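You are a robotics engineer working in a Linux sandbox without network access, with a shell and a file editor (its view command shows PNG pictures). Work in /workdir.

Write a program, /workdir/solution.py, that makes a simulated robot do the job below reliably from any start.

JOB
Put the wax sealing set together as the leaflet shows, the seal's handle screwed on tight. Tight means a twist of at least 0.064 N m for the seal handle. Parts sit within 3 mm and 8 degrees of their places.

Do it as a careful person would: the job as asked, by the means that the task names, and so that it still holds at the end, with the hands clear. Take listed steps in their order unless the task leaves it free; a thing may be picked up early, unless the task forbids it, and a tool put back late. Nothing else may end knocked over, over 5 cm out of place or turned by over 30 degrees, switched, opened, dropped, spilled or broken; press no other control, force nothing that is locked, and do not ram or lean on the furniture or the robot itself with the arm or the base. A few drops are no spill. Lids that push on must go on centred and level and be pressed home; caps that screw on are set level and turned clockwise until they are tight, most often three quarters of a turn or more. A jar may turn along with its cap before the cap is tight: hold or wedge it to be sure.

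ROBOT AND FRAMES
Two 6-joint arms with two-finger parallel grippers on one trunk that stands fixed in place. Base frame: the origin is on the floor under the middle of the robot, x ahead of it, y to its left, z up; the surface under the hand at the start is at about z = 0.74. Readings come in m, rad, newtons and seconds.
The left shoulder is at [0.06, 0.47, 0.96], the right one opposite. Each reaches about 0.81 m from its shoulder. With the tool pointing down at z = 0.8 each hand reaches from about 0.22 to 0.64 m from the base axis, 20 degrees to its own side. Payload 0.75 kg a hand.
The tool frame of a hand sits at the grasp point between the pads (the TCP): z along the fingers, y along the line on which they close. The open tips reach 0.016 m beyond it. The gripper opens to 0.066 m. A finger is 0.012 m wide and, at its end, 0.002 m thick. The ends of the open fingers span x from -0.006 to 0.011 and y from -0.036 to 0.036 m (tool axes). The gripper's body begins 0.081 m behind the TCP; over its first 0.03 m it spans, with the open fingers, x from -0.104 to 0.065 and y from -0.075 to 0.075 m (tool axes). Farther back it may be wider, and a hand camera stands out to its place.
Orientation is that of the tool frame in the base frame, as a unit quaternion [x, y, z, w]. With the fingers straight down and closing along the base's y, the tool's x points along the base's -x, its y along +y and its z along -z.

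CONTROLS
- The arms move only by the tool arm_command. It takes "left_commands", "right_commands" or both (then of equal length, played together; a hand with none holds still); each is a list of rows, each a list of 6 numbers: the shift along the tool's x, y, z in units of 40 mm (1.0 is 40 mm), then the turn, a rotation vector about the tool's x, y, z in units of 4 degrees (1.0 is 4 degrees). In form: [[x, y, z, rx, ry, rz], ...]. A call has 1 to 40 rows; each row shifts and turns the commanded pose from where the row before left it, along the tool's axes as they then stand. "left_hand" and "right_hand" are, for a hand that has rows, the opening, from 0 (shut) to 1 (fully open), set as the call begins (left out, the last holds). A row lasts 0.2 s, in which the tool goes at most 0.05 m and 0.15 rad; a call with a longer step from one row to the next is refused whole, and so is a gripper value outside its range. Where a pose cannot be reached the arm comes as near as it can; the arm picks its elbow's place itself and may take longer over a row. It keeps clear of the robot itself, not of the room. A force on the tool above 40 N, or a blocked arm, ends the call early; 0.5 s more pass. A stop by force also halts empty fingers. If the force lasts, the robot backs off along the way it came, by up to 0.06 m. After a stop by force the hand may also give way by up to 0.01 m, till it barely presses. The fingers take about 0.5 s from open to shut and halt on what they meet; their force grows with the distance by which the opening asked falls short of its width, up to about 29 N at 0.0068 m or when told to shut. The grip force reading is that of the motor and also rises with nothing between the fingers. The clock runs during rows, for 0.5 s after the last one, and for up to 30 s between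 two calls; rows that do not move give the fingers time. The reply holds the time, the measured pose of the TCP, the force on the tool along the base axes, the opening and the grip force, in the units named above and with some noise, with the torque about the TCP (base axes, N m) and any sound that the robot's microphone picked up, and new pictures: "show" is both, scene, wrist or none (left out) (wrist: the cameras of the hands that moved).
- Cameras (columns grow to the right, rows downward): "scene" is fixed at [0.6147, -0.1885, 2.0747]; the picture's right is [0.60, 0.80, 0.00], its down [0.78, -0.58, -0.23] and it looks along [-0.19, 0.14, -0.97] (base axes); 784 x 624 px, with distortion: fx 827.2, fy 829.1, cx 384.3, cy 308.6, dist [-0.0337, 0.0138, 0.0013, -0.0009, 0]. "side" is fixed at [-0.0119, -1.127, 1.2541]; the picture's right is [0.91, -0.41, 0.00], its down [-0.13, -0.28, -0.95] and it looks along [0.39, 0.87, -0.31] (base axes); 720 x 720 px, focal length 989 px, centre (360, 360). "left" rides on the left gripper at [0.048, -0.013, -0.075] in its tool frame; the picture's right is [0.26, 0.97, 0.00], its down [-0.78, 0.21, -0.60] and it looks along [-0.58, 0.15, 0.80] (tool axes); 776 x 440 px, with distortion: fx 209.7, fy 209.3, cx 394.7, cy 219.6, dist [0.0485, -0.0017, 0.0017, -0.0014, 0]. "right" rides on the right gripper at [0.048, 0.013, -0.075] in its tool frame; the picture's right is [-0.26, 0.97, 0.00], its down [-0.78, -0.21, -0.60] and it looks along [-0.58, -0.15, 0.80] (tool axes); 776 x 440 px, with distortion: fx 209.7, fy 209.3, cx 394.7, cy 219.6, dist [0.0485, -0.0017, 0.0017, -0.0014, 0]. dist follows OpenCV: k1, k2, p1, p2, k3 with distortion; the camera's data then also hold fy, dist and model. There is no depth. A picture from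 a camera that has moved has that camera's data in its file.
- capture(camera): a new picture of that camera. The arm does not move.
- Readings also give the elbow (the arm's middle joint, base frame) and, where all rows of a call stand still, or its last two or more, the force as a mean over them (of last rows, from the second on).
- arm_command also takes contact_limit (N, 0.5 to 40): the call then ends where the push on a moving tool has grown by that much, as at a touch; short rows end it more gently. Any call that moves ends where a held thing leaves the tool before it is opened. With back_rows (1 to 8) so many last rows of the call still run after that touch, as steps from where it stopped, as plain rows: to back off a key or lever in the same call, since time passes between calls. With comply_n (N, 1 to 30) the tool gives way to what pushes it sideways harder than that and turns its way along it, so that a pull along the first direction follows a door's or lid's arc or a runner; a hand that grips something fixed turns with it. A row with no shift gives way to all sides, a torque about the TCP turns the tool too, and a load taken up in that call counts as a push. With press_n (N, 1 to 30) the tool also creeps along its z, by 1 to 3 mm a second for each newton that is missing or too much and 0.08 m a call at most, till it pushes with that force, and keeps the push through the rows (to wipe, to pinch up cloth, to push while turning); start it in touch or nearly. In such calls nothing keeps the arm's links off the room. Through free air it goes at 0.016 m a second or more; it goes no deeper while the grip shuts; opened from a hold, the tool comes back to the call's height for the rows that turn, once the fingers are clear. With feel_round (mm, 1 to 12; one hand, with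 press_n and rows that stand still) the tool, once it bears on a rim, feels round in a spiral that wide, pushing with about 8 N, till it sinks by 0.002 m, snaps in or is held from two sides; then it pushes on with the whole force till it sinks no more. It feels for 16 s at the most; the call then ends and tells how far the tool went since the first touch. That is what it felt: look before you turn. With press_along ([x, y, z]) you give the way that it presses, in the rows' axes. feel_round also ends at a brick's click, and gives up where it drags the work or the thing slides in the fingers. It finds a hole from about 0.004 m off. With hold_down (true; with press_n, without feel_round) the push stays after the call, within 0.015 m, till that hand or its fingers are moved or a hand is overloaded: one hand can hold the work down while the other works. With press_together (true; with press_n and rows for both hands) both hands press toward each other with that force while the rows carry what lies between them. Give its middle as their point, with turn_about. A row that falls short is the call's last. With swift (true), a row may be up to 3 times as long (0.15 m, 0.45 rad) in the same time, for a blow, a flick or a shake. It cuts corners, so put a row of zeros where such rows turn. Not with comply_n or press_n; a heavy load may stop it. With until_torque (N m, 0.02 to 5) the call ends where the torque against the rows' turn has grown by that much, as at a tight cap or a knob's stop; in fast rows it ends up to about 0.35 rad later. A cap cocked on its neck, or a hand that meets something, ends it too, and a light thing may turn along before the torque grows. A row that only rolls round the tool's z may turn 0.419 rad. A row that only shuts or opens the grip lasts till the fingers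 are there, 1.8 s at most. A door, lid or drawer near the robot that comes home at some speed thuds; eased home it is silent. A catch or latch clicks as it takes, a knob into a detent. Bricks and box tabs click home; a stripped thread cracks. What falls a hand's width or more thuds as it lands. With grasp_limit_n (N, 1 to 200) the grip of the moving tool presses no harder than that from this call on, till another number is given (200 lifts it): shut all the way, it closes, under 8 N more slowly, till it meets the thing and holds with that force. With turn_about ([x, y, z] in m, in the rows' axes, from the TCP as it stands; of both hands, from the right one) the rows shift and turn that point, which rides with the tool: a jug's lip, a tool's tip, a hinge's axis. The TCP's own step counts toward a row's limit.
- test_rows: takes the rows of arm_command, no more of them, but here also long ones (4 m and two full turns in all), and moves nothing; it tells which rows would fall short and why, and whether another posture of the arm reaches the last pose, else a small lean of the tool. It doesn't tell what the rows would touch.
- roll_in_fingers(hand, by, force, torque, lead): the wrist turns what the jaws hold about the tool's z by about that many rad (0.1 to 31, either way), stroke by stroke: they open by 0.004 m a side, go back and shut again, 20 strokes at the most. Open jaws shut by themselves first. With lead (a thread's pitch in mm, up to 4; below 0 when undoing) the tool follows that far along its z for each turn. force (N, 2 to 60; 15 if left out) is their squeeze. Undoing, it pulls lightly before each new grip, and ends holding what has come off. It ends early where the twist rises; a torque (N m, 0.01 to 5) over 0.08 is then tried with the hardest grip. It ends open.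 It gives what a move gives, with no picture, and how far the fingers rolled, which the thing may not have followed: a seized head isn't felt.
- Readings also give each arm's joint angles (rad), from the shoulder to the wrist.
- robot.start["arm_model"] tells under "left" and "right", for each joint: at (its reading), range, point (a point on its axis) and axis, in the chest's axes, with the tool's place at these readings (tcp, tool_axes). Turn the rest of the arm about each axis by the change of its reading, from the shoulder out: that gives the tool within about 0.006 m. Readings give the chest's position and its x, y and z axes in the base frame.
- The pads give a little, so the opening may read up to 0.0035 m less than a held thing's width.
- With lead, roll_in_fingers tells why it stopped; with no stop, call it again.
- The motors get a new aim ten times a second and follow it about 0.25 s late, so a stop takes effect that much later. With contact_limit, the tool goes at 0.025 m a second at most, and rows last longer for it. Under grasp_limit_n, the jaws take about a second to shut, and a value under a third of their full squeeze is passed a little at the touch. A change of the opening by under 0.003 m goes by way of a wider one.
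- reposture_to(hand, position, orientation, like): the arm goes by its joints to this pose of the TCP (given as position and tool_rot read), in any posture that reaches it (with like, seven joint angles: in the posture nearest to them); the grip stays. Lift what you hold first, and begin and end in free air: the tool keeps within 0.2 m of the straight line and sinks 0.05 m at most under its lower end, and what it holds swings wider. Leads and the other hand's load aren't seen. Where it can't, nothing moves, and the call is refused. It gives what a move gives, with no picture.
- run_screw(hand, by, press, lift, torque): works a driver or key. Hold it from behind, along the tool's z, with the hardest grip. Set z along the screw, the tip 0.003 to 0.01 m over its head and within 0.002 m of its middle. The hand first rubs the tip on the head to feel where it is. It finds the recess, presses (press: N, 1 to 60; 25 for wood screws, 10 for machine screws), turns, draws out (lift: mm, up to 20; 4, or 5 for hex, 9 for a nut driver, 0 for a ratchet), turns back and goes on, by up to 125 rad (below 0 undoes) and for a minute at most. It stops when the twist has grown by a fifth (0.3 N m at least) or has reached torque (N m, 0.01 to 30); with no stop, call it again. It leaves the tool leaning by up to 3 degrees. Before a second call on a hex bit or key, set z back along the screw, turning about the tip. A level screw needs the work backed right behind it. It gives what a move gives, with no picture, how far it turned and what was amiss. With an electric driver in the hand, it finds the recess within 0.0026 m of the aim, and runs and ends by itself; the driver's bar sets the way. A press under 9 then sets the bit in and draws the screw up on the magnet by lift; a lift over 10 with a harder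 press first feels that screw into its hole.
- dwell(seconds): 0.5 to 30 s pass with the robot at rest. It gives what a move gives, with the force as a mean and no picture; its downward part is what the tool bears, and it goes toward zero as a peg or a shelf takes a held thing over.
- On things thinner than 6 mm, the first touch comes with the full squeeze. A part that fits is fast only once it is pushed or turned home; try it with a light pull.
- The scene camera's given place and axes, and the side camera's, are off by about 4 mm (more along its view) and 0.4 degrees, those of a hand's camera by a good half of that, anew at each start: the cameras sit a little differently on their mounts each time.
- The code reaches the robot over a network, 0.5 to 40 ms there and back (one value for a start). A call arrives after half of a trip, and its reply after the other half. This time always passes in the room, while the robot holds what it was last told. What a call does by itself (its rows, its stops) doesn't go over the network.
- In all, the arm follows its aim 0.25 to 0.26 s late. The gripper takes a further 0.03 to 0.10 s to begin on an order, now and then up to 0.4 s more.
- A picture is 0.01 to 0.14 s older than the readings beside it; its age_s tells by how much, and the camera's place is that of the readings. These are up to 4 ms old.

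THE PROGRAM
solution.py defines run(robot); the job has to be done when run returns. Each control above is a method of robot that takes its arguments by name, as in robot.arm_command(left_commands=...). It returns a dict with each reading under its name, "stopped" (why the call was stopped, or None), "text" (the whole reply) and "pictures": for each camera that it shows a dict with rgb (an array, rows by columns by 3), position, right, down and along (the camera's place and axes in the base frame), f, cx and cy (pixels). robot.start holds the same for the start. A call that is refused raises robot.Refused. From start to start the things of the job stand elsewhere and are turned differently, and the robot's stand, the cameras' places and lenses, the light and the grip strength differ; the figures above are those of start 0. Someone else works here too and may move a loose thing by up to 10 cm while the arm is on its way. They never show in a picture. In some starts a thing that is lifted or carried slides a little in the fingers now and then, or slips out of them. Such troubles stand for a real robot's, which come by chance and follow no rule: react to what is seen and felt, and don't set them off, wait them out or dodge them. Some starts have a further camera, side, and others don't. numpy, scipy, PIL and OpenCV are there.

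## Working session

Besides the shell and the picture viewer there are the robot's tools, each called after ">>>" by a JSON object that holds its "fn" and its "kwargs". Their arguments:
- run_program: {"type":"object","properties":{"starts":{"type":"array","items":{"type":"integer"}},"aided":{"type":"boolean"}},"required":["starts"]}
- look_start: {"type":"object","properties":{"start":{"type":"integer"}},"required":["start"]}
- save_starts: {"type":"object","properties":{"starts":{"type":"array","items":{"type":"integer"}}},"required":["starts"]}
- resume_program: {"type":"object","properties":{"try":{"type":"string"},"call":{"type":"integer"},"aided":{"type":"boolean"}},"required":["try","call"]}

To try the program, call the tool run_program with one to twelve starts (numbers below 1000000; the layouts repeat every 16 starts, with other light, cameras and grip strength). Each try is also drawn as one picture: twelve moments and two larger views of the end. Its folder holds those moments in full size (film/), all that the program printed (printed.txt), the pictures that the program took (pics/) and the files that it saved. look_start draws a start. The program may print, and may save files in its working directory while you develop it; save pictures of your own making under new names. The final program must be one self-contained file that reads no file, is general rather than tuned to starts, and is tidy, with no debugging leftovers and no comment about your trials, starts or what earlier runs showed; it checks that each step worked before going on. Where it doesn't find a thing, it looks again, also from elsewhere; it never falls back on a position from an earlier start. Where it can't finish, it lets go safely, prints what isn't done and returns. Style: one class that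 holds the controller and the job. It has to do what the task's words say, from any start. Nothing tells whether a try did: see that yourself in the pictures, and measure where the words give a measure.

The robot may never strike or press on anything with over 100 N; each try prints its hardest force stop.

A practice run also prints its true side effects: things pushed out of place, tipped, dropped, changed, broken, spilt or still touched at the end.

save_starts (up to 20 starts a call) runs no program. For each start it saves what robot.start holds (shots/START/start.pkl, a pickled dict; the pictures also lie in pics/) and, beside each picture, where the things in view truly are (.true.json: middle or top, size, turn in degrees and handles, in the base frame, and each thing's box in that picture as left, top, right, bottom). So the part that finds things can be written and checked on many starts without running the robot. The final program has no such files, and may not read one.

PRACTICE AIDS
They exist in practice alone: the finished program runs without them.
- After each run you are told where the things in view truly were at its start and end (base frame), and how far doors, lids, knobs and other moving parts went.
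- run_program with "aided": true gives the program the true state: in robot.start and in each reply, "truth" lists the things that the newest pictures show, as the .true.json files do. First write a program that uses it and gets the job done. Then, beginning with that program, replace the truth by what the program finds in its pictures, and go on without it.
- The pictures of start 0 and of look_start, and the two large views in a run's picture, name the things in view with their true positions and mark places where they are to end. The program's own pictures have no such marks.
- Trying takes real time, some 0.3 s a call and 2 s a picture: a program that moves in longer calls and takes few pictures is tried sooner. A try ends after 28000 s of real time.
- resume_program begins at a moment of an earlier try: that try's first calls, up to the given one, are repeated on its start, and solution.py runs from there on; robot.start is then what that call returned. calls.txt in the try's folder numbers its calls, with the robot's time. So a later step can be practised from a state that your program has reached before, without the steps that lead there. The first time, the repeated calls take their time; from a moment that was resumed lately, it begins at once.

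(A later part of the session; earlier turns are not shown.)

View /workdir/runs/011_start1/film.png

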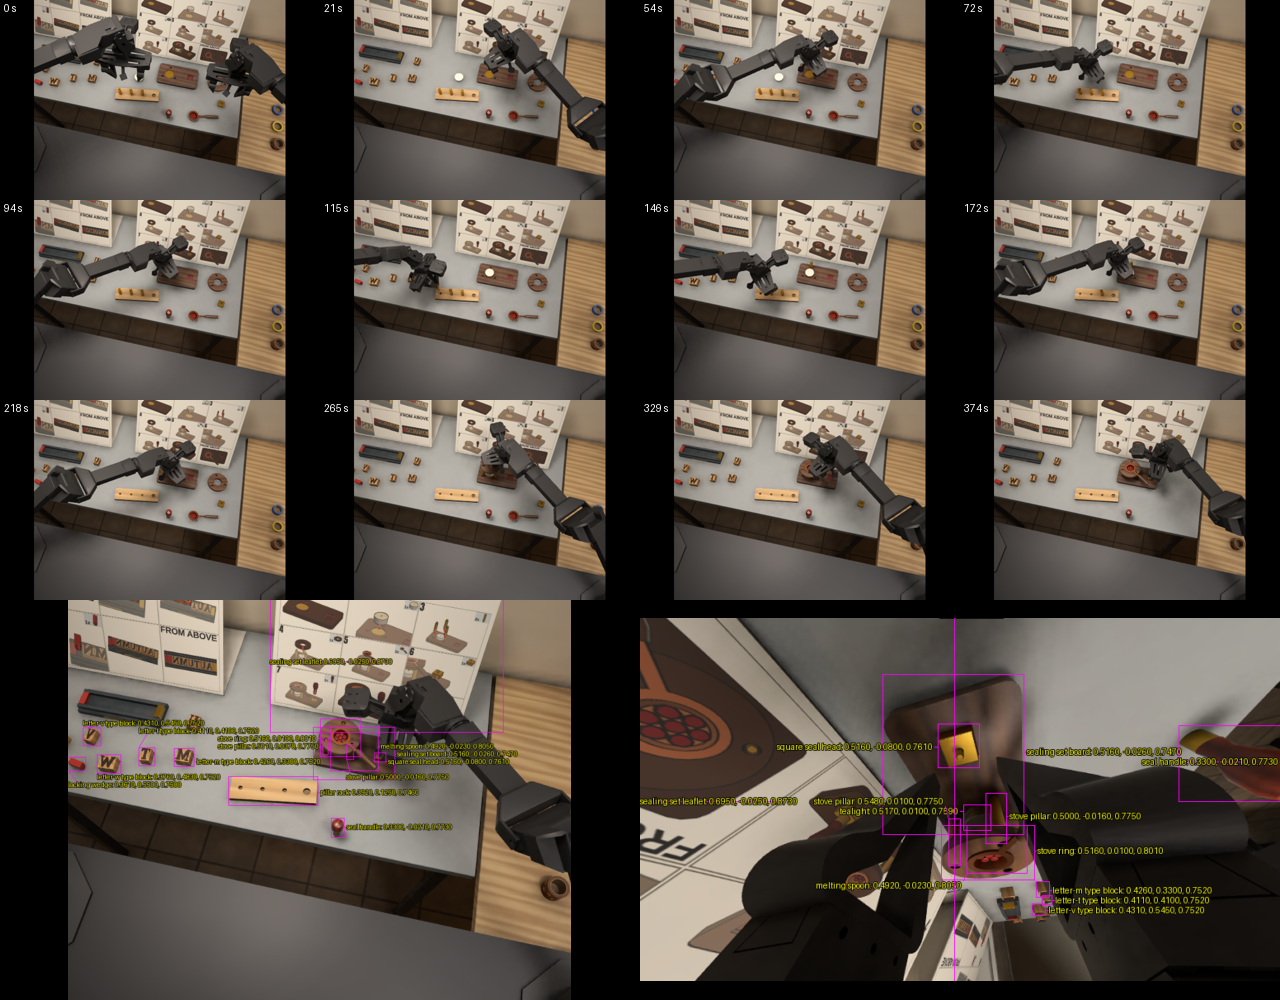

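```bash
cd /workdir && wc -l src/*.py exp/*.py && cat src/a_geo.py
```

```text
  482 src/a_geo.py
  154 src/b_belief.py
  177 src/c_move.py
  103 src/d_hand.py
   46 exp/e1.py
   25 exp/e2.py
   27 exp/e3.py
   16 exp/e4.py
   17 exp/e5.py
   15 exp/e6.py
   40 exp/lib0.py
   69 exp/log.py
   16 exp/truth.py
 1187 total
"""Puts the wax sealing set together: tealight, pillars, ring, spoon, seal head, seal handle.

The program keeps one belief (an extended Kalman filter) about the arms' joint errors, the cameras'
mounts and the pose of every part. Each picture corrects it by matching the parts' edges, and every
grasp and every placing is steered by that belief and checked in a new picture.
"""
from itertools import product
from types import SimpleNamespace

import cv2
import numpy as np
from scipy.spatial import cKDTree
from scipy.spatial.transform import Rotation

MM, DEG = 1e-3, np.pi / 180
UP = np.array([0.0, 0.0, 1.0])
TABLE, LEAFLET_LEAN = 0.74, 26 * DEG


# ------------------------------------------------------------------ rigid motions

def rot(vector):
    return cv2.Rodrigues(np.array(vector, float))[0]


def rotvec(matrix):
    return Rotation.from_matrix(matrix).as_rotvec()


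def pose(position=(0, 0, 0), axes=None):
    T = np.eye(4)
    T[:3, 3] = position
    if axes is not None:
        T[:3, :3] = axes
    return T


def flat(x, y, z, yaw=0.0):
    return pose((x, y, z), rot((0, 0, yaw)))


def inv(T):
    return pose(-T[:3, :3].T @ T[:3, 3], T[:3, :3].T)


def apply(T, points):
    return np.asarray(points, float) @ T[:3, :3].T + T[:3, 3]


def nudge(T, step):
    """T shifted by step[:3] and turned about its own origin by step[3:], both in the outer axes."""
    return pose(T[:3, 3] + step[:3], rot(step[3:]) @ T[:3, :3])


def gap(A, B):
    """The step that nudges A to B."""
    return np.r_[B[:3, 3] - A[:3, 3], rotvec(B[:3, :3] @ A[:3, :3].T)]


def raised(T, height):
    return pose(T[:3, 3] + height * UP, T[:3, :3])


def yaw_of(T):
    return np.arctan2(T[1, 0], T[0, 0])


def tilt_of(T):
    return np.arccos(np.clip(T[2, 2], -1, 1))


def wrap(angle, period=2 * np.pi):
    return (angle + period / 2) % period - period / 2


def norm(v):
    return np.linalg.norm(v, axis=-1)


def unit(v):
    return v / np.maximum(norm(v), 1e-12)[..., None]


def heading(angle):
    return np.stack([np.cos(angle), np.sin(angle), np.zeros_like(angle, float)], -1)


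def lever(point):
    """Turns a small motion given at the origin into the same motion given at point."""
    A = np.eye(6)
    A[:3, 3:] = np.cross(point, np.eye(3))
    return A


def spread(shift, turn):
    """Variances of a pose from its doubt in mm and degrees (one number or three for each)."""
    return np.diag(np.r_[np.ones(3) * shift * MM, np.ones(3) * turn * DEG] ** 2)


# ------------------------------------------------------------------ solids and their edges

def edge_rows(points, tangents, one, other, sharp):
    """Edge samples as rows of point, tangent, the normals of the two faces, and whether they form a crease."""
    return np.stack(np.broadcast_arrays(points, tangents, one, other, np.full(3, float(sharp))), 1)


def lathe(profile, at=(0, 0, 0), axes=None, hole=False, bands=(), unseen=()):
    """A solid of revolution, or a round hole, from (radius, height) pairs in mm, bottom first."""
    r, z = np.array(profile, float).T * MM
    frame = pose(np.array(at) * MM, axes)
    back = inv(frame)
    walls = unit(np.c_[np.diff(z), -np.diff(r)]) * (-1 if hole else 1)
    faces = np.vstack([[0, 1 if hole else -1], walls, [0, 1]])
    rims = [np.zeros((0, 5, 3))]
    for i in set(range(len(r))) - set(unseen):
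        out = heading(np.linspace(0, 2 * np.pi, max(16, int(2 * np.pi * r[i] / MM)), endpoint=False))
        one, other = ((m[0] * out + m[1] * UP) @ frame[:3, :3].T for m in faces[i:i + 2])
        rims.append(edge_rows(apply(frame, r[i] * out + z[i] * UP), np.cross(UP, out) @ frame[:3, :3].T,
                              one, other, faces[i] @ faces[i + 1] < 0.75 or i in bands))
    heights = np.zeros(0) if hole else np.arange(z[0] + MM / 2, z[-1], MM)
    radii, slopes = np.interp(heights, z, r), walls[np.searchsorted(z, heights) - 1]

    def depth(points):
        p = apply(back, points)
        side = np.interp(p[..., 2], z, r) - np.hypot(p[..., 0], p[..., 1])
        return np.minimum(np.minimum(side, z[-1] - p[..., 2] + hole), p[..., 2] - z[0])

    def flanks(eye):
        eye = apply(back, eye)
        cosine = (radii - slopes[:, 1] / slopes[:, 0] * (eye[2] - heights)) / (np.hypot(*eye[:2]) + 1e-9)
        for side in (-1, 1):
            out = heading(np.arctan2(eye[1], eye[0]) + side * np.arccos(np.clip(cosine, -1, 1)))
            rows = np.stack([radii[:, None] * out + heights[:, None] * UP - back[:3, 3],
                             slopes[:, :1] * UP - slopes[:, 1:] * out, out], 1)
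            yield rows[np.abs(cosine) < 0.97] @ frame[:3, :3].T

    return SimpleNamespace(hole=hole, depth=depth, rims=np.concatenate(rims), flanks=flanks)


def slab(size, at=(0, 0, 0), radius=0.0, hole=False):
    """A box, or a pocket, with its upright edges rounded; sizes in mm, at is the middle of its base."""
    half, height, at, radius = np.array(size[:2]) / 2 * MM, size[2] * MM, np.array(at) * MM, radius * MM
    arc = np.linspace(0, np.pi / 2, 7) if radius else [0.0]
    corners = np.array([at + np.r_[(half - radius) * sign, 0] + radius * heading(a + k * np.pi / 2)
                        for k, sign in enumerate([(1, 1), (-1, 1), (-1, -1), (1, -1)]) for a in arc])
    sides = np.roll(corners, -1, 0) - corners
    walls = unit(np.cross(sides, UP)) * (-1 if hole else 1)

    def line(start, along, one, other, sharp=True):
        count = max(1, round(norm(along) / MM))
        return edge_rows(start + (np.arange(count)[:, None] + 0.5) / count * along, unit(along), one, other, sharp)

    rims = [line(c, s, w, UP if hole else -UP) for c, s, w in zip(corners, sides, walls)]
    rims += [line(c + height * UP, s, w, UP) for c, s, w in zip(corners, sides, walls)]
    if not hole:
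        rims += [line(c, height * UP, walls[i], walls[i - 1], not radius) for i, c in enumerate(corners)]

    def depth(points):
        p = points - at
        x, y = (np.abs(p[..., k]) - half[k] + radius for k in (0, 1))
        side = radius - np.hypot(np.maximum(x, 0), np.maximum(y, 0)) - np.minimum(np.maximum(x, y), 0)
        return np.minimum(np.minimum(side, height - p[..., 2] + hole), p[..., 2])

    return SimpleNamespace(hole=hole, depth=depth, rims=np.concatenate(rims), flanks=lambda eye: ())


def shape(*pieces):
    """Solids less holes, with the box round them all and points on their skin."""
    rims = np.concatenate([piece.rims for piece in pieces])
    body = SimpleNamespace(pieces=pieces, rims=rims, low=rims[:, 0].min(0) - MM, high=rims[:, 0].max(0) + MM)
    top = np.array(list(product(*(np.arange(body.low[k], body.high[k], 5 * MM) for k in (0, 1)), [body.high[2] - MM])))
    body.skin = np.concatenate([rims[::4, 0], top[depth_in(body, top) > -0.5 * MM]])
    return body


def depth_in(body, points):
    """About how far the points lie inside a shape; below 0 outside."""
    depth = np.max([piece.depth(points) for piece in body.pieces if not piece.hole], 0)
    for piece in body.pieces:
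        if piece.hole:
            depth = np.minimum(depth, -piece.depth(points))
    return depth


def hidden_by(body, points, eye):
    """Which points a shape hides from eye (all in the shape's frame)."""
    ray = unit(eye - points) + 1e-9
    a, b = (body.low - points) / ray, (body.high - points) / ray
    near = np.maximum(np.minimum(a, b).max(1), 0.3 * MM)
    far = np.minimum(np.maximum(a, b).min(1), norm(eye - points))
    hidden = far > near
    if hidden.any():
        t = near[hidden, None] + (far - near)[hidden, None] * np.linspace(0, 1, 20) ** 1.5
        hidden[hidden] = (depth_in(body, points[hidden, None] + t[..., None] * ray[hidden, None]) > 0.12 * MM).any(1)
    return hidden


# ------------------------------------------------------------------ the parts

STOVE, POCKET = np.array([-36, 0, 0]), np.array([54, 0, 0])
HOLES = 31 * heading(np.array([90, 210, 330]) * DEG)
PILLARS = ("pillar 1", "pillar 2", "pillar 3")
SHAPES = {
    "board": shape(slab((170, 92, 14), radius=10.3), lathe([(19.6, 11.3), (19.6, 14)], STOVE, hole=True),
                   slab((25, 25, 3.6), POCKET + 10.4 * UP, hole=True),
                   *(lathe([(4, 6), (4, 14)], STOVE + at, hole=True, unseen=[0]) for at in HOLES)),
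    "rack": shape(slab((180, 50, 11.7)),
                  *(lathe([(r, 4), (r, 11.7)], (x, 0, 0), hole=True, unseen=[0])
                    for x, r in ((-69, 4), (-23, 4), (23, 4), (69, 6)))),
    "tealight": shape(lathe([(18.7, 0), (18.7, 15)])),
    **dict.fromkeys(PILLARS, shape(lathe([(2.9, 0), (3.9, 1.8), (3.9, 7)], unseen=[2]), lathe([(6, 7), (6, 49)]),
                                   lathe([(3.9, 49), (3.9, 54.2), (2.9, 56)], unseen=[0]))),
    "ring": shape(lathe([(42, 0), (42, 9.7)]), lathe([(17, 0), (17, 9.7)], hole=True),
                  *(lathe([(4.4, 0), (4.4, 9.7)], at, hole=True) for at in HOLES)),
    "spoon": shape(lathe([(20.9, -0.6), (20.9, 0)]), lathe([(13, -14), (16, -0.6)], unseen=[1]),
                   lathe([(15, -9), (15, 0)], hole=True, unseen=[0]), slab((25, 5.8, 0.6), (33, 0, -0.6)),
                   lathe([(3.5, 0), (5.9, 8.5), (5.9, 55)], (45.2, 0, 1.5), rot((0, np.pi / 2, 0)))),
    "head": shape(slab((23.8, 23.8, 12)), lathe([(2, 12), (2, 20.6)], unseen=[0])),
    "handle": shape(lathe([(7, 0), (7, 13.3), (6.3, 23.5), (11.6, 41.2), (11.85, 56.7), (8.9, 63.8)], bands=[1])),
}



def part(seat, turns, entry, pinch, width, azimuths, rolls=(0,), opening=20):
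    """How a part is handled (mm, degrees).

    seat: its place on the board; turns: by how much it may be turned there; entry: how far over its seat
    it first meets the work; pinch, width: where the fingertips take it and how wide it is there;
    azimuths, rolls: the ways the hand may face and roll; opening: the play between the open fingers and it.
    """
    seats = [flat(*np.array(seat[:3], float) * MM, (seat[3] + turn) * DEG) for turn in range(0, 360, turns)]
    return SimpleNamespace(seats=seats, round=turns < 30, entry=entry * MM, pinch=pinch, width=width * MM,
                           azimuths=np.array(azimuths) * DEG, rolls=np.array(rolls) * DEG,
                           opening=min((width + opening) * MM, 0.066))


ANY = range(0, 360, 15)
PARTS = {
    "tealight": part((-36, 0, 11.3, 0), 15, 2.7, [(0, 0, 8)], 37.5, ANY),
    **{name: part((*(STOVE + at)[:2], 7, 0), 15, 7, [(0, 0, 32)], 12, ANY) for name, at in zip(PILLARS, HOLES)},
    "ring": part((-36, 0, 56, 0), 120, 7, [(0, -29.5, 4), (0, 29.5, 4)], 25, ANY, opening=18),
    "spoon": part((-36, 0, 66.7, -35), 360, 13, [(-62, 0, 0)], 11.8, (0, 180), range(-30, 31, 10)),
    "head": part((54, 0, 10.4, 0), 90, 3.6, [(0, 0, 8)], 24, (0, 90, 180, 270)),
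    "handle": part((54, 0, 22.4, 0), 15, 8.6, [(0, 0, 47)], 23.5, ANY),
}


# ------------------------------------------------------------------ the arms

SIDES, OTHER = {"left": 1, "right": -1}, {"left": "right", "right": "left"}
UPPER_ARM, FOREARM, HAND = np.array([0.05955, 0, 0.3]), 0.3, 0.1997
LOW, HIGH = np.array([-2.9, -1.75, 0.5, -2.9, 0.2, -2.9]), np.array([2.9, 1.18, 3.0, 2.9, 2.1, 2.9])
SAG, FRICTION = np.array([0, -12, 3, 0, -4, 0]) * 1e-3, np.array([1.5, 15, 2.5, 1, 1.5, 1.5]) * 1e-3
JAW, TIP = 0.066, np.array([2.8, 0, 16.5]) * MM
MOUNTS = {"left": pose(np.array([47.7, -12.6, -75.2]) * MM, rot(np.array([-31.15, -23.96, 72.42]) * DEG)),
          "right": pose(np.array([47.7, 12.6, -75.2]) * MM, rot(np.array([-25.65, -33.38, 100.8]) * DEG))}
FINGER = np.array([[(7.7, 0, 16.6), (7.7, 2.6, 16.5), (-2, 2.6, 16.5), (-2, 0, 16.6)],
                   [(17.6, 4.5, -32), (17.6, 23, -32), (-19.5, 23, -32), (-19.5, 4.8, -32)],
                   [(23, 5, -42), (24, 28, -42), (-23, 28, -42), (-23, 5.8, -42)],
                   [(24, 6, -72), (24, 34, -72), (-30, 34, -60), (-30, 7, -60)]]) * MM
HOUSING = np.array([list(product(x, y, z)) for x, y, z in [
    ((-30, 30), (-75, 75), (-130, -72)), ((30, 65), (-36, 36), (-120, -72)), ((-112, -30), (-32, 32), (-145, -81))]]) * MM
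FINGER_EDGES = np.array([[(7.95, 3.2, 15), (13.6, 14.8, -12.6)], [(-3, 0.33, 13.9), (-21.7, 5.4, -38.3)]]) * MM


def shoulder(hand):
    return np.array([0.06, 0.47 * SIDES[hand], 0.96])


def forward(hand, q):
    """The tool's pose at these joint angles, a point on each joint's axis, and the axes."""
    roll, pitch = -SIDES[hand] * UP, np.array([0.0, 1.0, 0.0])
    links = (0 * UP, UPPER_ARM, FOREARM * UP, 0 * UP, 0 * UP, HAND * UP)
    R, p, points, axes = np.eye(3), shoulder(hand), [], []
    for axis, angle, link in zip((roll, pitch, pitch, roll, pitch, roll), q, links):
        points.append(p)
        axes.append(R @ axis)
        R = R @ rot(axis * angle)
        p = p + R @ link
    return pose(p, R), np.array(points), np.array(axes)


def jacobian(hand, q, point):
    """How the tool moves at a point (base frame) with each joint."""
    _, points, axes = forward(hand, q)
    return np.c_[np.cross(axes, point - points), axes].T


def backward(hand, T):
    """The joint angles for a pose of the tool, elbow up; the arm is stretched where it falls short."""
    x, y, z = T[:3, 3] - HAND * T[:3, 2] - shoulder(hand)
    upper, crank = norm(UPPER_ARM), np.arctan2(UPPER_ARM[0], UPPER_ARM[2])
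    bend = np.arccos(np.clip((x * x + y * y + z * z - upper ** 2 - FOREARM ** 2) / (2 * upper * FOREARM), -1, 1))
    swing = np.arctan2(y, x)
    lift = np.arctan2(np.hypot(x, y), z) - np.arctan2(FOREARM * np.sin(bend), upper + FOREARM * np.cos(bend))
    M = (rot((0, 0, swing)) @ rot((0, lift + bend, 0))).T @ T[:3, :3]
    s = -SIDES[hand]
    return np.array([s * swing, lift - crank, bend + crank, s * np.arctan2(M[1, 2], M[0, 2]),
                     np.arccos(np.clip(M[2, 2], -1, 1)), s * np.arctan2(M[2, 1], -M[2, 0])])


def pointing(tip, azimuth, lean):
    """The tool's pose with the fingertips at tip, leaning toward azimuth, closing along a level line."""
    R = rot((0, 0, azimuth)) @ rot((0, np.pi - lean, 0))
    return pose(np.asarray(tip) - R @ TIP, R)


def both_fingers(points, width):
    """Points of one finger, given from its inner face, on both fingers at this opening."""
    return np.array([(points + [0, width / 2, 0]) * [1, side, 1] for side in (1, -1)])


def depth_in_hand(points, width):
    """About how far points (tool frame) lie inside the hand; below 0 outside."""
    x, y, z = points[:, 0], np.abs(points[:, 1]) - width / 2, points[:, 2]
    front, back, inner, outer = (np.interp(-z, -FINGER[:, 0, 2], FINGER[:, corner, axis])
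                                 for corner, axis in ((0, 0), (2, 0), (0, 1), (1, 1)))
    depths = [np.min([front - x, x - back, y - inner, 0.9 * (outer - y), FINGER[0, 0, 2] - z], 0)]
    return np.max(depths + [np.minimum(points - box[0], box[-1] - points).min(1) for box in HOUSING], 0)


# ------------------------------------------------------------------ pictures

def make_view(picture):
    """A picture with its lens, the place given for it, and an empty mask of what hides the room."""
    u, _, v = np.linalg.svd(np.column_stack([picture["right"], picture["down"], picture["along"]]))
    rgb = np.asarray(picture["rgb"])
    return SimpleNamespace(
        rgb=rgb, size=np.array(rgb.shape[1::-1]), given=pose(picture["position"], u @ v),
        focal=np.array([picture["f"], picture.get("fy", picture["f"])]),
        centre=np.array([picture["cx"], picture["cy"]]), dist=np.array(picture.get("dist", np.zeros(5)), float),
        tones=cv2.GaussianBlur(rgb.astype(np.float32), (0, 0), 0.6), masked=np.zeros(rgb.shape[:2], np.uint8),
        maps={})


def project(view, points):
    """Pixels of points given in the camera's frame."""
    z = np.maximum(points[..., 2], 1e-3)
    x, y = np.clip(points[..., 0] / z, -3, 3), np.clip(points[..., 1] / z, -3, 3)
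    k1, k2, p1, p2, k3 = view.dist
    r = x * x + y * y
    gain = 1 + r * (k1 + r * (k2 + r * k3))
    return np.stack([x * gain + 2 * p1 * x * y + p2 * (r + 2 * x * x),
                     y * gain + 2 * p2 * x * y + p1 * (r + 2 * y * y)], -1) * view.focal + view.centre


def shows(view, pixels):
    index = np.clip(np.rint(pixels), 0, view.size - 1).astype(int)
    return ((pixels > 3) & (pixels < view.size - 4)).all(-1) & (view.masked[index[..., 1], index[..., 0]] == 0)


def mask_hull(view, points, margin):
    hull = cv2.convexHull(np.rint(project(view, points.reshape(-1, 3))).astype(np.int32))
    cv2.fillConvexPoly(view.masked, hull, 1)
    cv2.polylines(view.masked, [hull], True, 1, 2 * margin + 1)


def outline(view, body, T, others=()):
    """The edges that the view shows of a shape at T (camera frame), as rows of point, tangent, outward."""
    eye = inv(T)[:3, 3]
    stride = max(1, round(2.4 * norm(eye - (body.low + body.high) / 2) / view.focal[0] / MM))
    rims = body.rims[::stride]
    one, other = (((eye - rims[:, 0]) * rims[:, k]).sum(1) > 0 for k in (2, 3))
    border = one != other
    edge = border | (one & other & (rims[:, 4, 0] > 0))
    rows = np.stack([rims[:, 0], rims[:, 1], (rims[:, 2] + rims[:, 3]) * border[:, None]], 1)[edge]
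    rows = np.concatenate([rows] + [f[::stride] for piece in body.pieces for f in piece.flanks(eye)])
    seen = apply(T, rows[:, 0])
    rows = rows[(seen[:, 2] > 0.02) & shows(view, project(view, seen))]
    for blocker, U in [(body, T), *others]:
        back = inv(U)
        rows = rows[~hidden_by(blocker, apply(back @ T, rows[:, 0]), back[:3, 3])]
    if len(rows) < 2:
        return rows
    pixels, normals = edge_pixels(view, T, rows)
    a, b = cKDTree(pixels).query_pairs(3.2, output_type="ndarray").T
    aside = np.abs(((pixels[a] - pixels[b]) * normals[a]).sum(1))
    behind = np.abs(((rows[a, 0] - rows[b, 0]) * unit(eye - rows[a, 0])).sum(1))
    twins = (np.abs((normals[a] * normals[b]).sum(1)) > 0.9) & ((aside > 0.6) | (behind > 2 * stride * MM))
    blurred = np.r_[a[twins], b[twins]]
    return np.delete(rows, blurred[norm(rows[blurred, 2]) == 0], 0)


def edge_pixels(view, T, rows):
    """Where edge rows fall in the picture, and their normals there, pointing out of the shape."""
    pixels, ahead, out = (project(view, apply(T, rows[:, 0] + step * 1e-4)) for step in (0, rows[:, 1], rows[:, 2]))
    normals = unit(ahead - pixels)[:, ::-1] * [1, -1]
    return pixels, normals * np.where(((out - pixels) * normals).sum(1) < 0, -1, 1)[:, None]


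def find_edges(view, pixels, normals, reach):
    """For each pixel the offset of the likeliest edge along its normal, and that edge's strength."""
    offsets = np.arange(-reach - 1, reach + 1.01, 0.5)
    profile = 0
    for side in (-0.7, 0.7):
        at = (pixels + side * normals[:, ::-1] * [1, -1])[:, None] + normals[:, None] * offsets[:, None]
        profile = profile + cv2.remap(view.tones, at.astype(np.float32), None, cv2.INTER_CUBIC,
                                      borderMode=cv2.BORDER_REPLICATE) / 2
    scale = 2 * np.sqrt(np.maximum(profile.mean(1, keepdims=True), 0) + 8)
    strength = norm((profile[:, 2:] - profile[:, :-2]) / scale)
    middle = strength[:, 1:-1]
    peak = (middle >= strength[:, :-2]) & (middle > strength[:, 2:])
    best = (peak * np.sqrt(middle) * np.exp(-0.5 * (offsets[2:-2] / (0.6 * reach)) ** 2)).argmax(1)
    index = np.arange(len(pixels))
    a, b, c = (strength[index, best + k] for k in range(3))
    return offsets[best + 2] + np.clip(0.25 * (c - a) / np.maximum(2 * b - a - c, 1e-6), -0.25, 0.25), b * peak[index, best]


def edge_maps(view, blur):
    """How much each pixel looks like an edge, as a vector at twice the angle of the edge's normal."""
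    if not view.maps:
        roots = np.sqrt(view.tones + 8)
        dx, dy = cv2.Sobel(roots, -1, 1, 0, scale=1 / 8), cv2.Sobel(roots, -1, 0, 1, scale=1 / 8)
        xx, xy, yy = (cv2.transform(a * b, np.ones((1, 3))) for a, b in ((dx, dx), (dx, dy), (dy, dy)))
        strength = np.sqrt(xx + yy) + 1e-6
        gain = strength / (strength + 0.35) / (cv2.magnitude(xx - yy, 2 * xy) + 1e-6)
        gain *= np.minimum(strength / cv2.dilate(strength, np.ones((3, 3))), 1) ** 2 * (view.masked == 0)
        view.maps[0] = np.dstack([(xx - yy) * gain, 2 * xy * gain])
    if blur not in view.maps:
        view.maps[blur] = cv2.GaussianBlur(view.maps[0], (0, 0), blur) * (1 + blur)
    return view.maps[blur]


def edge_scores(view, poses, rows, blur):
    """How well the edge rows fit the picture at each of many poses (camera frame)."""
    turn, shift = poses[:, :3, :3].transpose(0, 2, 1), poses[:, None, :3, 3]
    pixels = project(view, rows[:, 0] @ turn + shift)
    x, y = np.moveaxis(unit(project(view, (rows[:, 0] + 1e-4 * rows[:, 1]) @ turn + shift) - pixels), -1, 0)
    found = cv2.remap(edge_maps(view, blur), pixels.astype(np.float32), None, cv2.INTER_LINEAR)
    return np.maximum(found[..., 0] * (y * y - x * x) - found[..., 1] * 2 * x * y, -0.05).mean(1)


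def nudged_poses(T, steps):
    poses = np.tile(T, (len(steps), 1, 1))
    poses[:, :3, :3] = Rotation.from_rotvec(steps[:, 3:]).as_matrix() @ T[:3, :3]
    poses[:, :3, 3] += steps[:, :3]
    return poses


def search_edges(view, T, rows, doubt, pixels, rng):
    """The step from T, drawn by its doubt (that many pixels wide), at which the edge rows fit best."""
    rows = rows[::max(1, len(rows) // 70)]
    root = np.linalg.cholesky(doubt)
    best, width, count = np.zeros((1, 6)), 1.2, int(np.clip(250 * pixels, 400, 3000))
    while True:
        draws = np.r_[best, best[rng.integers(len(best), size=count)] + width * rng.normal(size=(count, 6))]
        blur = int(np.clip(round(width * pixels / 3), 1, 3))
        scores = edge_scores(view, nudged_poses(T, draws @ root.T), rows, blur) - 0.002 * (draws ** 2).sum(1)
        best = draws[np.argsort(-scores)[:12]]
        if width * pixels < 1.0:
            return root @ best[0]
        width, count = width * 0.45, max(400, count * 2 // 3)


def pixel_slopes(view, T, rows, normals):
    """How far each edge row moves along its normal in the picture for a step of T."""
    points = apply(T, rows[:, 0])
    slopes = np.column_stack([((project(view, points + step) - project(view, points)) * normals).sum(1) / 1e-5
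                              for step in np.eye(3) * 1e-5])
    return np.c_[slopes, np.cross(points - T[:3, 3], slopes)]


def fit_edges(view, T, rows, doubt, step):
    """Refines the step from T; gives it, the picture's information on it, and the share of edges found."""
    prior = np.zeros((7, 7))
    prior[:6, :6], prior[6, 6] = np.linalg.inv(doubt), 1 / 0.25 ** 2
    guess, border = np.r_[step, 0.0], norm(rows[:, 2]) > 0
    for reach in (3, 2, 1.5):
        U = nudge(T, guess[:6])
        pixels, normals = edge_pixels(view, U, rows)
        slopes = np.c_[pixel_slopes(view, U, rows, normals), border]
        offsets, strength = find_edges(view, pixels, normals, reach)
        wanted = offsets + slopes[:, :6] @ guess[:6]
        trust = np.clip(strength / 0.25 - 0.6, 0, 1) / (0.3 ** 2 * max(2, len(rows) / 40))
        for _ in range(3):
            misses = wanted - slopes @ guess
            weights = trust / (1 + (misses / (reach / 3)) ** 2) ** 2
            information = slopes.T @ (slopes * weights[:, None])
            guess = np.linalg.solve(information + prior, slopes.T @ (weights * wanted))
    swell = information[:6, 6]
    return (guess[:6], information[:6, :6] - np.outer(swell, swell) / (information[6, 6] + prior[6, 6]),
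            np.mean((np.abs(misses) < 0.8) & (strength > 0.25)))
```

```bash
cd /workdir && cat src/b_belief.py
```

```text
BLOCKS = [hand + suffix for hand in SIDES for suffix in (" joints", "", " camera")] + ["scene", *SHAPES]
SLOT = {name: slice(6 * i, 6 * i + 6) for i, name in enumerate(BLOCKS)}
FIT_DOUBT, FOUND, RELEASE = spread(0.1, 0.1), 0.55, 0.014


class Assembler:
    """The controller and the job."""

    def __init__(self, robot):
        self.robot, self.reply = robot, robot.start
        self.rng = np.random.default_rng(0)
        self.local, self.parent = {}, {}
        self.cov = np.zeros((6 * len(BLOCKS),) * 2)
        self.offset = {hand: np.zeros(6) for hand in SIDES}
        self.joints = {hand: self.read_joints(hand) for hand in SIDES}
        self.aim = {hand: self.joints[hand].copy() for hand in SIDES}
        self.lag = {hand: SAG.copy() for hand in SIDES}
        self.way = {hand: np.zeros(6) for hand in SIDES}
        for hand in SIDES:
            self.cov[SLOT[hand + " joints"], SLOT[hand + " joints"]] = np.diag(np.square([1.2] * 3 + [2.8] * 3)) * DEG ** 2
            self.suppose(hand, None, pose(), spread(1, 0.2))
            self.suppose(hand + " camera", hand, MOUNTS[hand], spread(2.3, 0.2))
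        self.suppose("scene", None, make_view(robot.start["pictures"]["scene"]).given, spread((4, 4, 7), 0.4))
        self.calibrated, self.view = set(), None
        self.clutter, self.leaflet = np.zeros((0, 3)), 0.59

    # -------------------------------------------------------------- the belief

    def suppose(self, name, parent, T, doubt):
        """Forgets what was known of a thing and takes it to be at T in its parent's frame."""
        self.local[name], self.parent[name] = T, parent
        self.cov[SLOT[name]] = self.cov[:, SLOT[name]] = 0
        self.loosen(name, doubt)

    def loosen(self, name, doubt):
        self.cov[SLOT[name], SLOT[name]] += doubt

    def frame(self, name):
        """A thing's pose in the base frame, and how it moves (at the base's origin) with the belief."""
        J = np.zeros((6, len(self.cov)))
        if name is None:
            return pose(), J
        if name in SIDES:
            q = self.joints[name] + self.offset[name]
            outer, J[:, SLOT[name + " joints"]] = forward(name, q)[0], jacobian(name, q, np.zeros(3))
        else:
            outer, J = self.frame(self.parent[name])
        T = outer @ self.local[name]
        J[:, SLOT[name]] = lever(-T[:3, 3]) @ np.kron(np.eye(2), outer[:3, :3])
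        return T, J

    def where(self, name):
        return self.frame(name)[0]

    def relative(self, name, other):
        """A thing's pose in another's frame, and how a step of it there follows from the belief."""
        (T, J), (U, K) = self.frame(name), self.frame(other)
        return inv(U) @ T, np.kron(np.eye(2), U[:3, :3].T) @ lever(T[:3, 3]) @ (J - K)

    def attach(self, name, parent):
        """From now on the thing moves with this parent."""
        change = np.eye(len(self.cov))
        self.local[name], change[SLOT[name]] = self.relative(name, parent)
        self.parent[name], self.cov = parent, change @ self.cov @ change.T

    def correct(self, name, other, found, information):
        """Takes in that a thing is at the pose found in another's frame, with that information."""
        total = np.zeros(len(self.cov))
        for _ in range(3):
            T, J = self.relative(name, other)
            gain = self.cov @ J.T
            doubt = J @ gain + FIT_DOUBT
            change = gain @ np.linalg.solve(doubt, gap(T, found) + J @ total) - total
            total += change
            for hand in SIDES:
                self.offset[hand] += change[SLOT[hand + " joints"]]
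            for thing in self.local:
                self.local[thing] = nudge(self.local[thing], change[SLOT[thing]])
        self.cov -= gain @ np.linalg.solve(np.eye(6) + information @ doubt, information) @ gain.T
        self.cov = (self.cov + self.cov.T) / 2

    def read_joints(self, hand):
        return backward(hand, pose(self.reply[hand + "_position"],
                                   Rotation.from_quat(self.reply[hand + "_tool_rot"]).as_matrix()))

    def width(self, hand):
        return self.reply[hand + "_grip_width"]

    def note_joints(self, hand, q):
        """The arm has gone to these readings; the farther it went, the less is known of its errors."""
        change = np.abs(q - self.joints[hand])
        self.joints[hand] = q
        self.loosen(hand + " joints", np.diag(np.minimum(change, 0.6)) * (0.15 * DEG) ** 2)
        kept = np.exp(-change @ [2, 2, 1, 0.5, 0.5, 0.3])
        self.cov[SLOT[hand]] *= kept
        self.cov[:, SLOT[hand]] *= kept
        self.local[hand] = nudge(pose(), kept * gap(pose(), self.local[hand]))
        self.loosen(hand, (1 - kept ** 2) * spread(1, 0.2) + spread(0.1, 0.02))

    # -------------------------------------------------------------- seeing

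    def parts(self):
        return [name for name in SHAPES if name in self.local]

    def wrist_view(self, hand, picture):
        view = make_view(picture)
        view.camera = hand + " camera"
        self.note_joints(hand, backward(hand, view.given @ inv(MOUNTS[hand])))
        return view

    def mask_fingers(self, view, hand):
        for finger in apply(inv(self.local[view.camera]), both_fingers(FINGER, self.width(hand))):
            for k in range(len(finger) - 1):
                mask_hull(view, finger[k:k + 2], 3)

    def edges_of(self, view, name):
        back = inv(self.where(view.camera))
        others = [(SHAPES[other], back @ self.where(other)) for other in self.parts() if other != name]
        return outline(view, SHAPES[name], back @ self.where(name), others)

    def match(self, view, name, rows, extra=0.0, need=FOUND):
        """Fits a thing's edge rows to the picture and, if they are found, corrects the belief.

        extra widens the search by a doubt of the thing's own. Gives the share of edges found.
        """
        T, J = self.relative(name, view.camera)
        own = J[:, SLOT[name]]
        doubt = J @ self.cov @ J.T + own @ (np.zeros((6, 6)) + extra) @ own.T + FIT_DOUBT
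        slopes = pixel_slopes(view, T, rows, edge_pixels(view, T, rows)[1])
        pixels = np.sqrt(np.mean((slopes @ doubt * slopes).sum(1)))
        step = search_edges(view, T, rows, doubt, pixels, self.rng) if pixels > 0.9 else np.zeros(6)
        step, information, share = fit_edges(view, T, rows, doubt, step)
        view.last = (pixels, step, step @ np.linalg.solve(doubt, step))
        if share >= need:
            self.loosen(name, extra)
            self.correct(name, view.camera, nudge(T, step), information)
        return share

    def find_fingers(self, view, hand):
        """Finds how the camera sits on the hand from the fingers' edges."""
        ends = both_fingers(FINGER_EDGES, self.width(hand)).reshape(-1, 2, 3)
        rows = np.array([(a + t * (b - a), unit(b - a), 0 * a) for a, b in ends for t in np.linspace(0, 1, 20)])
        return self.match(view, hand, rows, need=0.7)

    def take_in(self, view):
        """Matches every part that the view shows enough of, the plainest first; gives their shares."""
        counts = {name: len(self.edges_of(view, name)) for name in self.parts()}
        shares = {}
        for name in sorted(counts, key=counts.get, reverse=True):
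            if counts[name] >= 20 and len(rows := self.edges_of(view, name)) >= 20:
                shares[name] = self.match(view, name, rows)
        return shares
```

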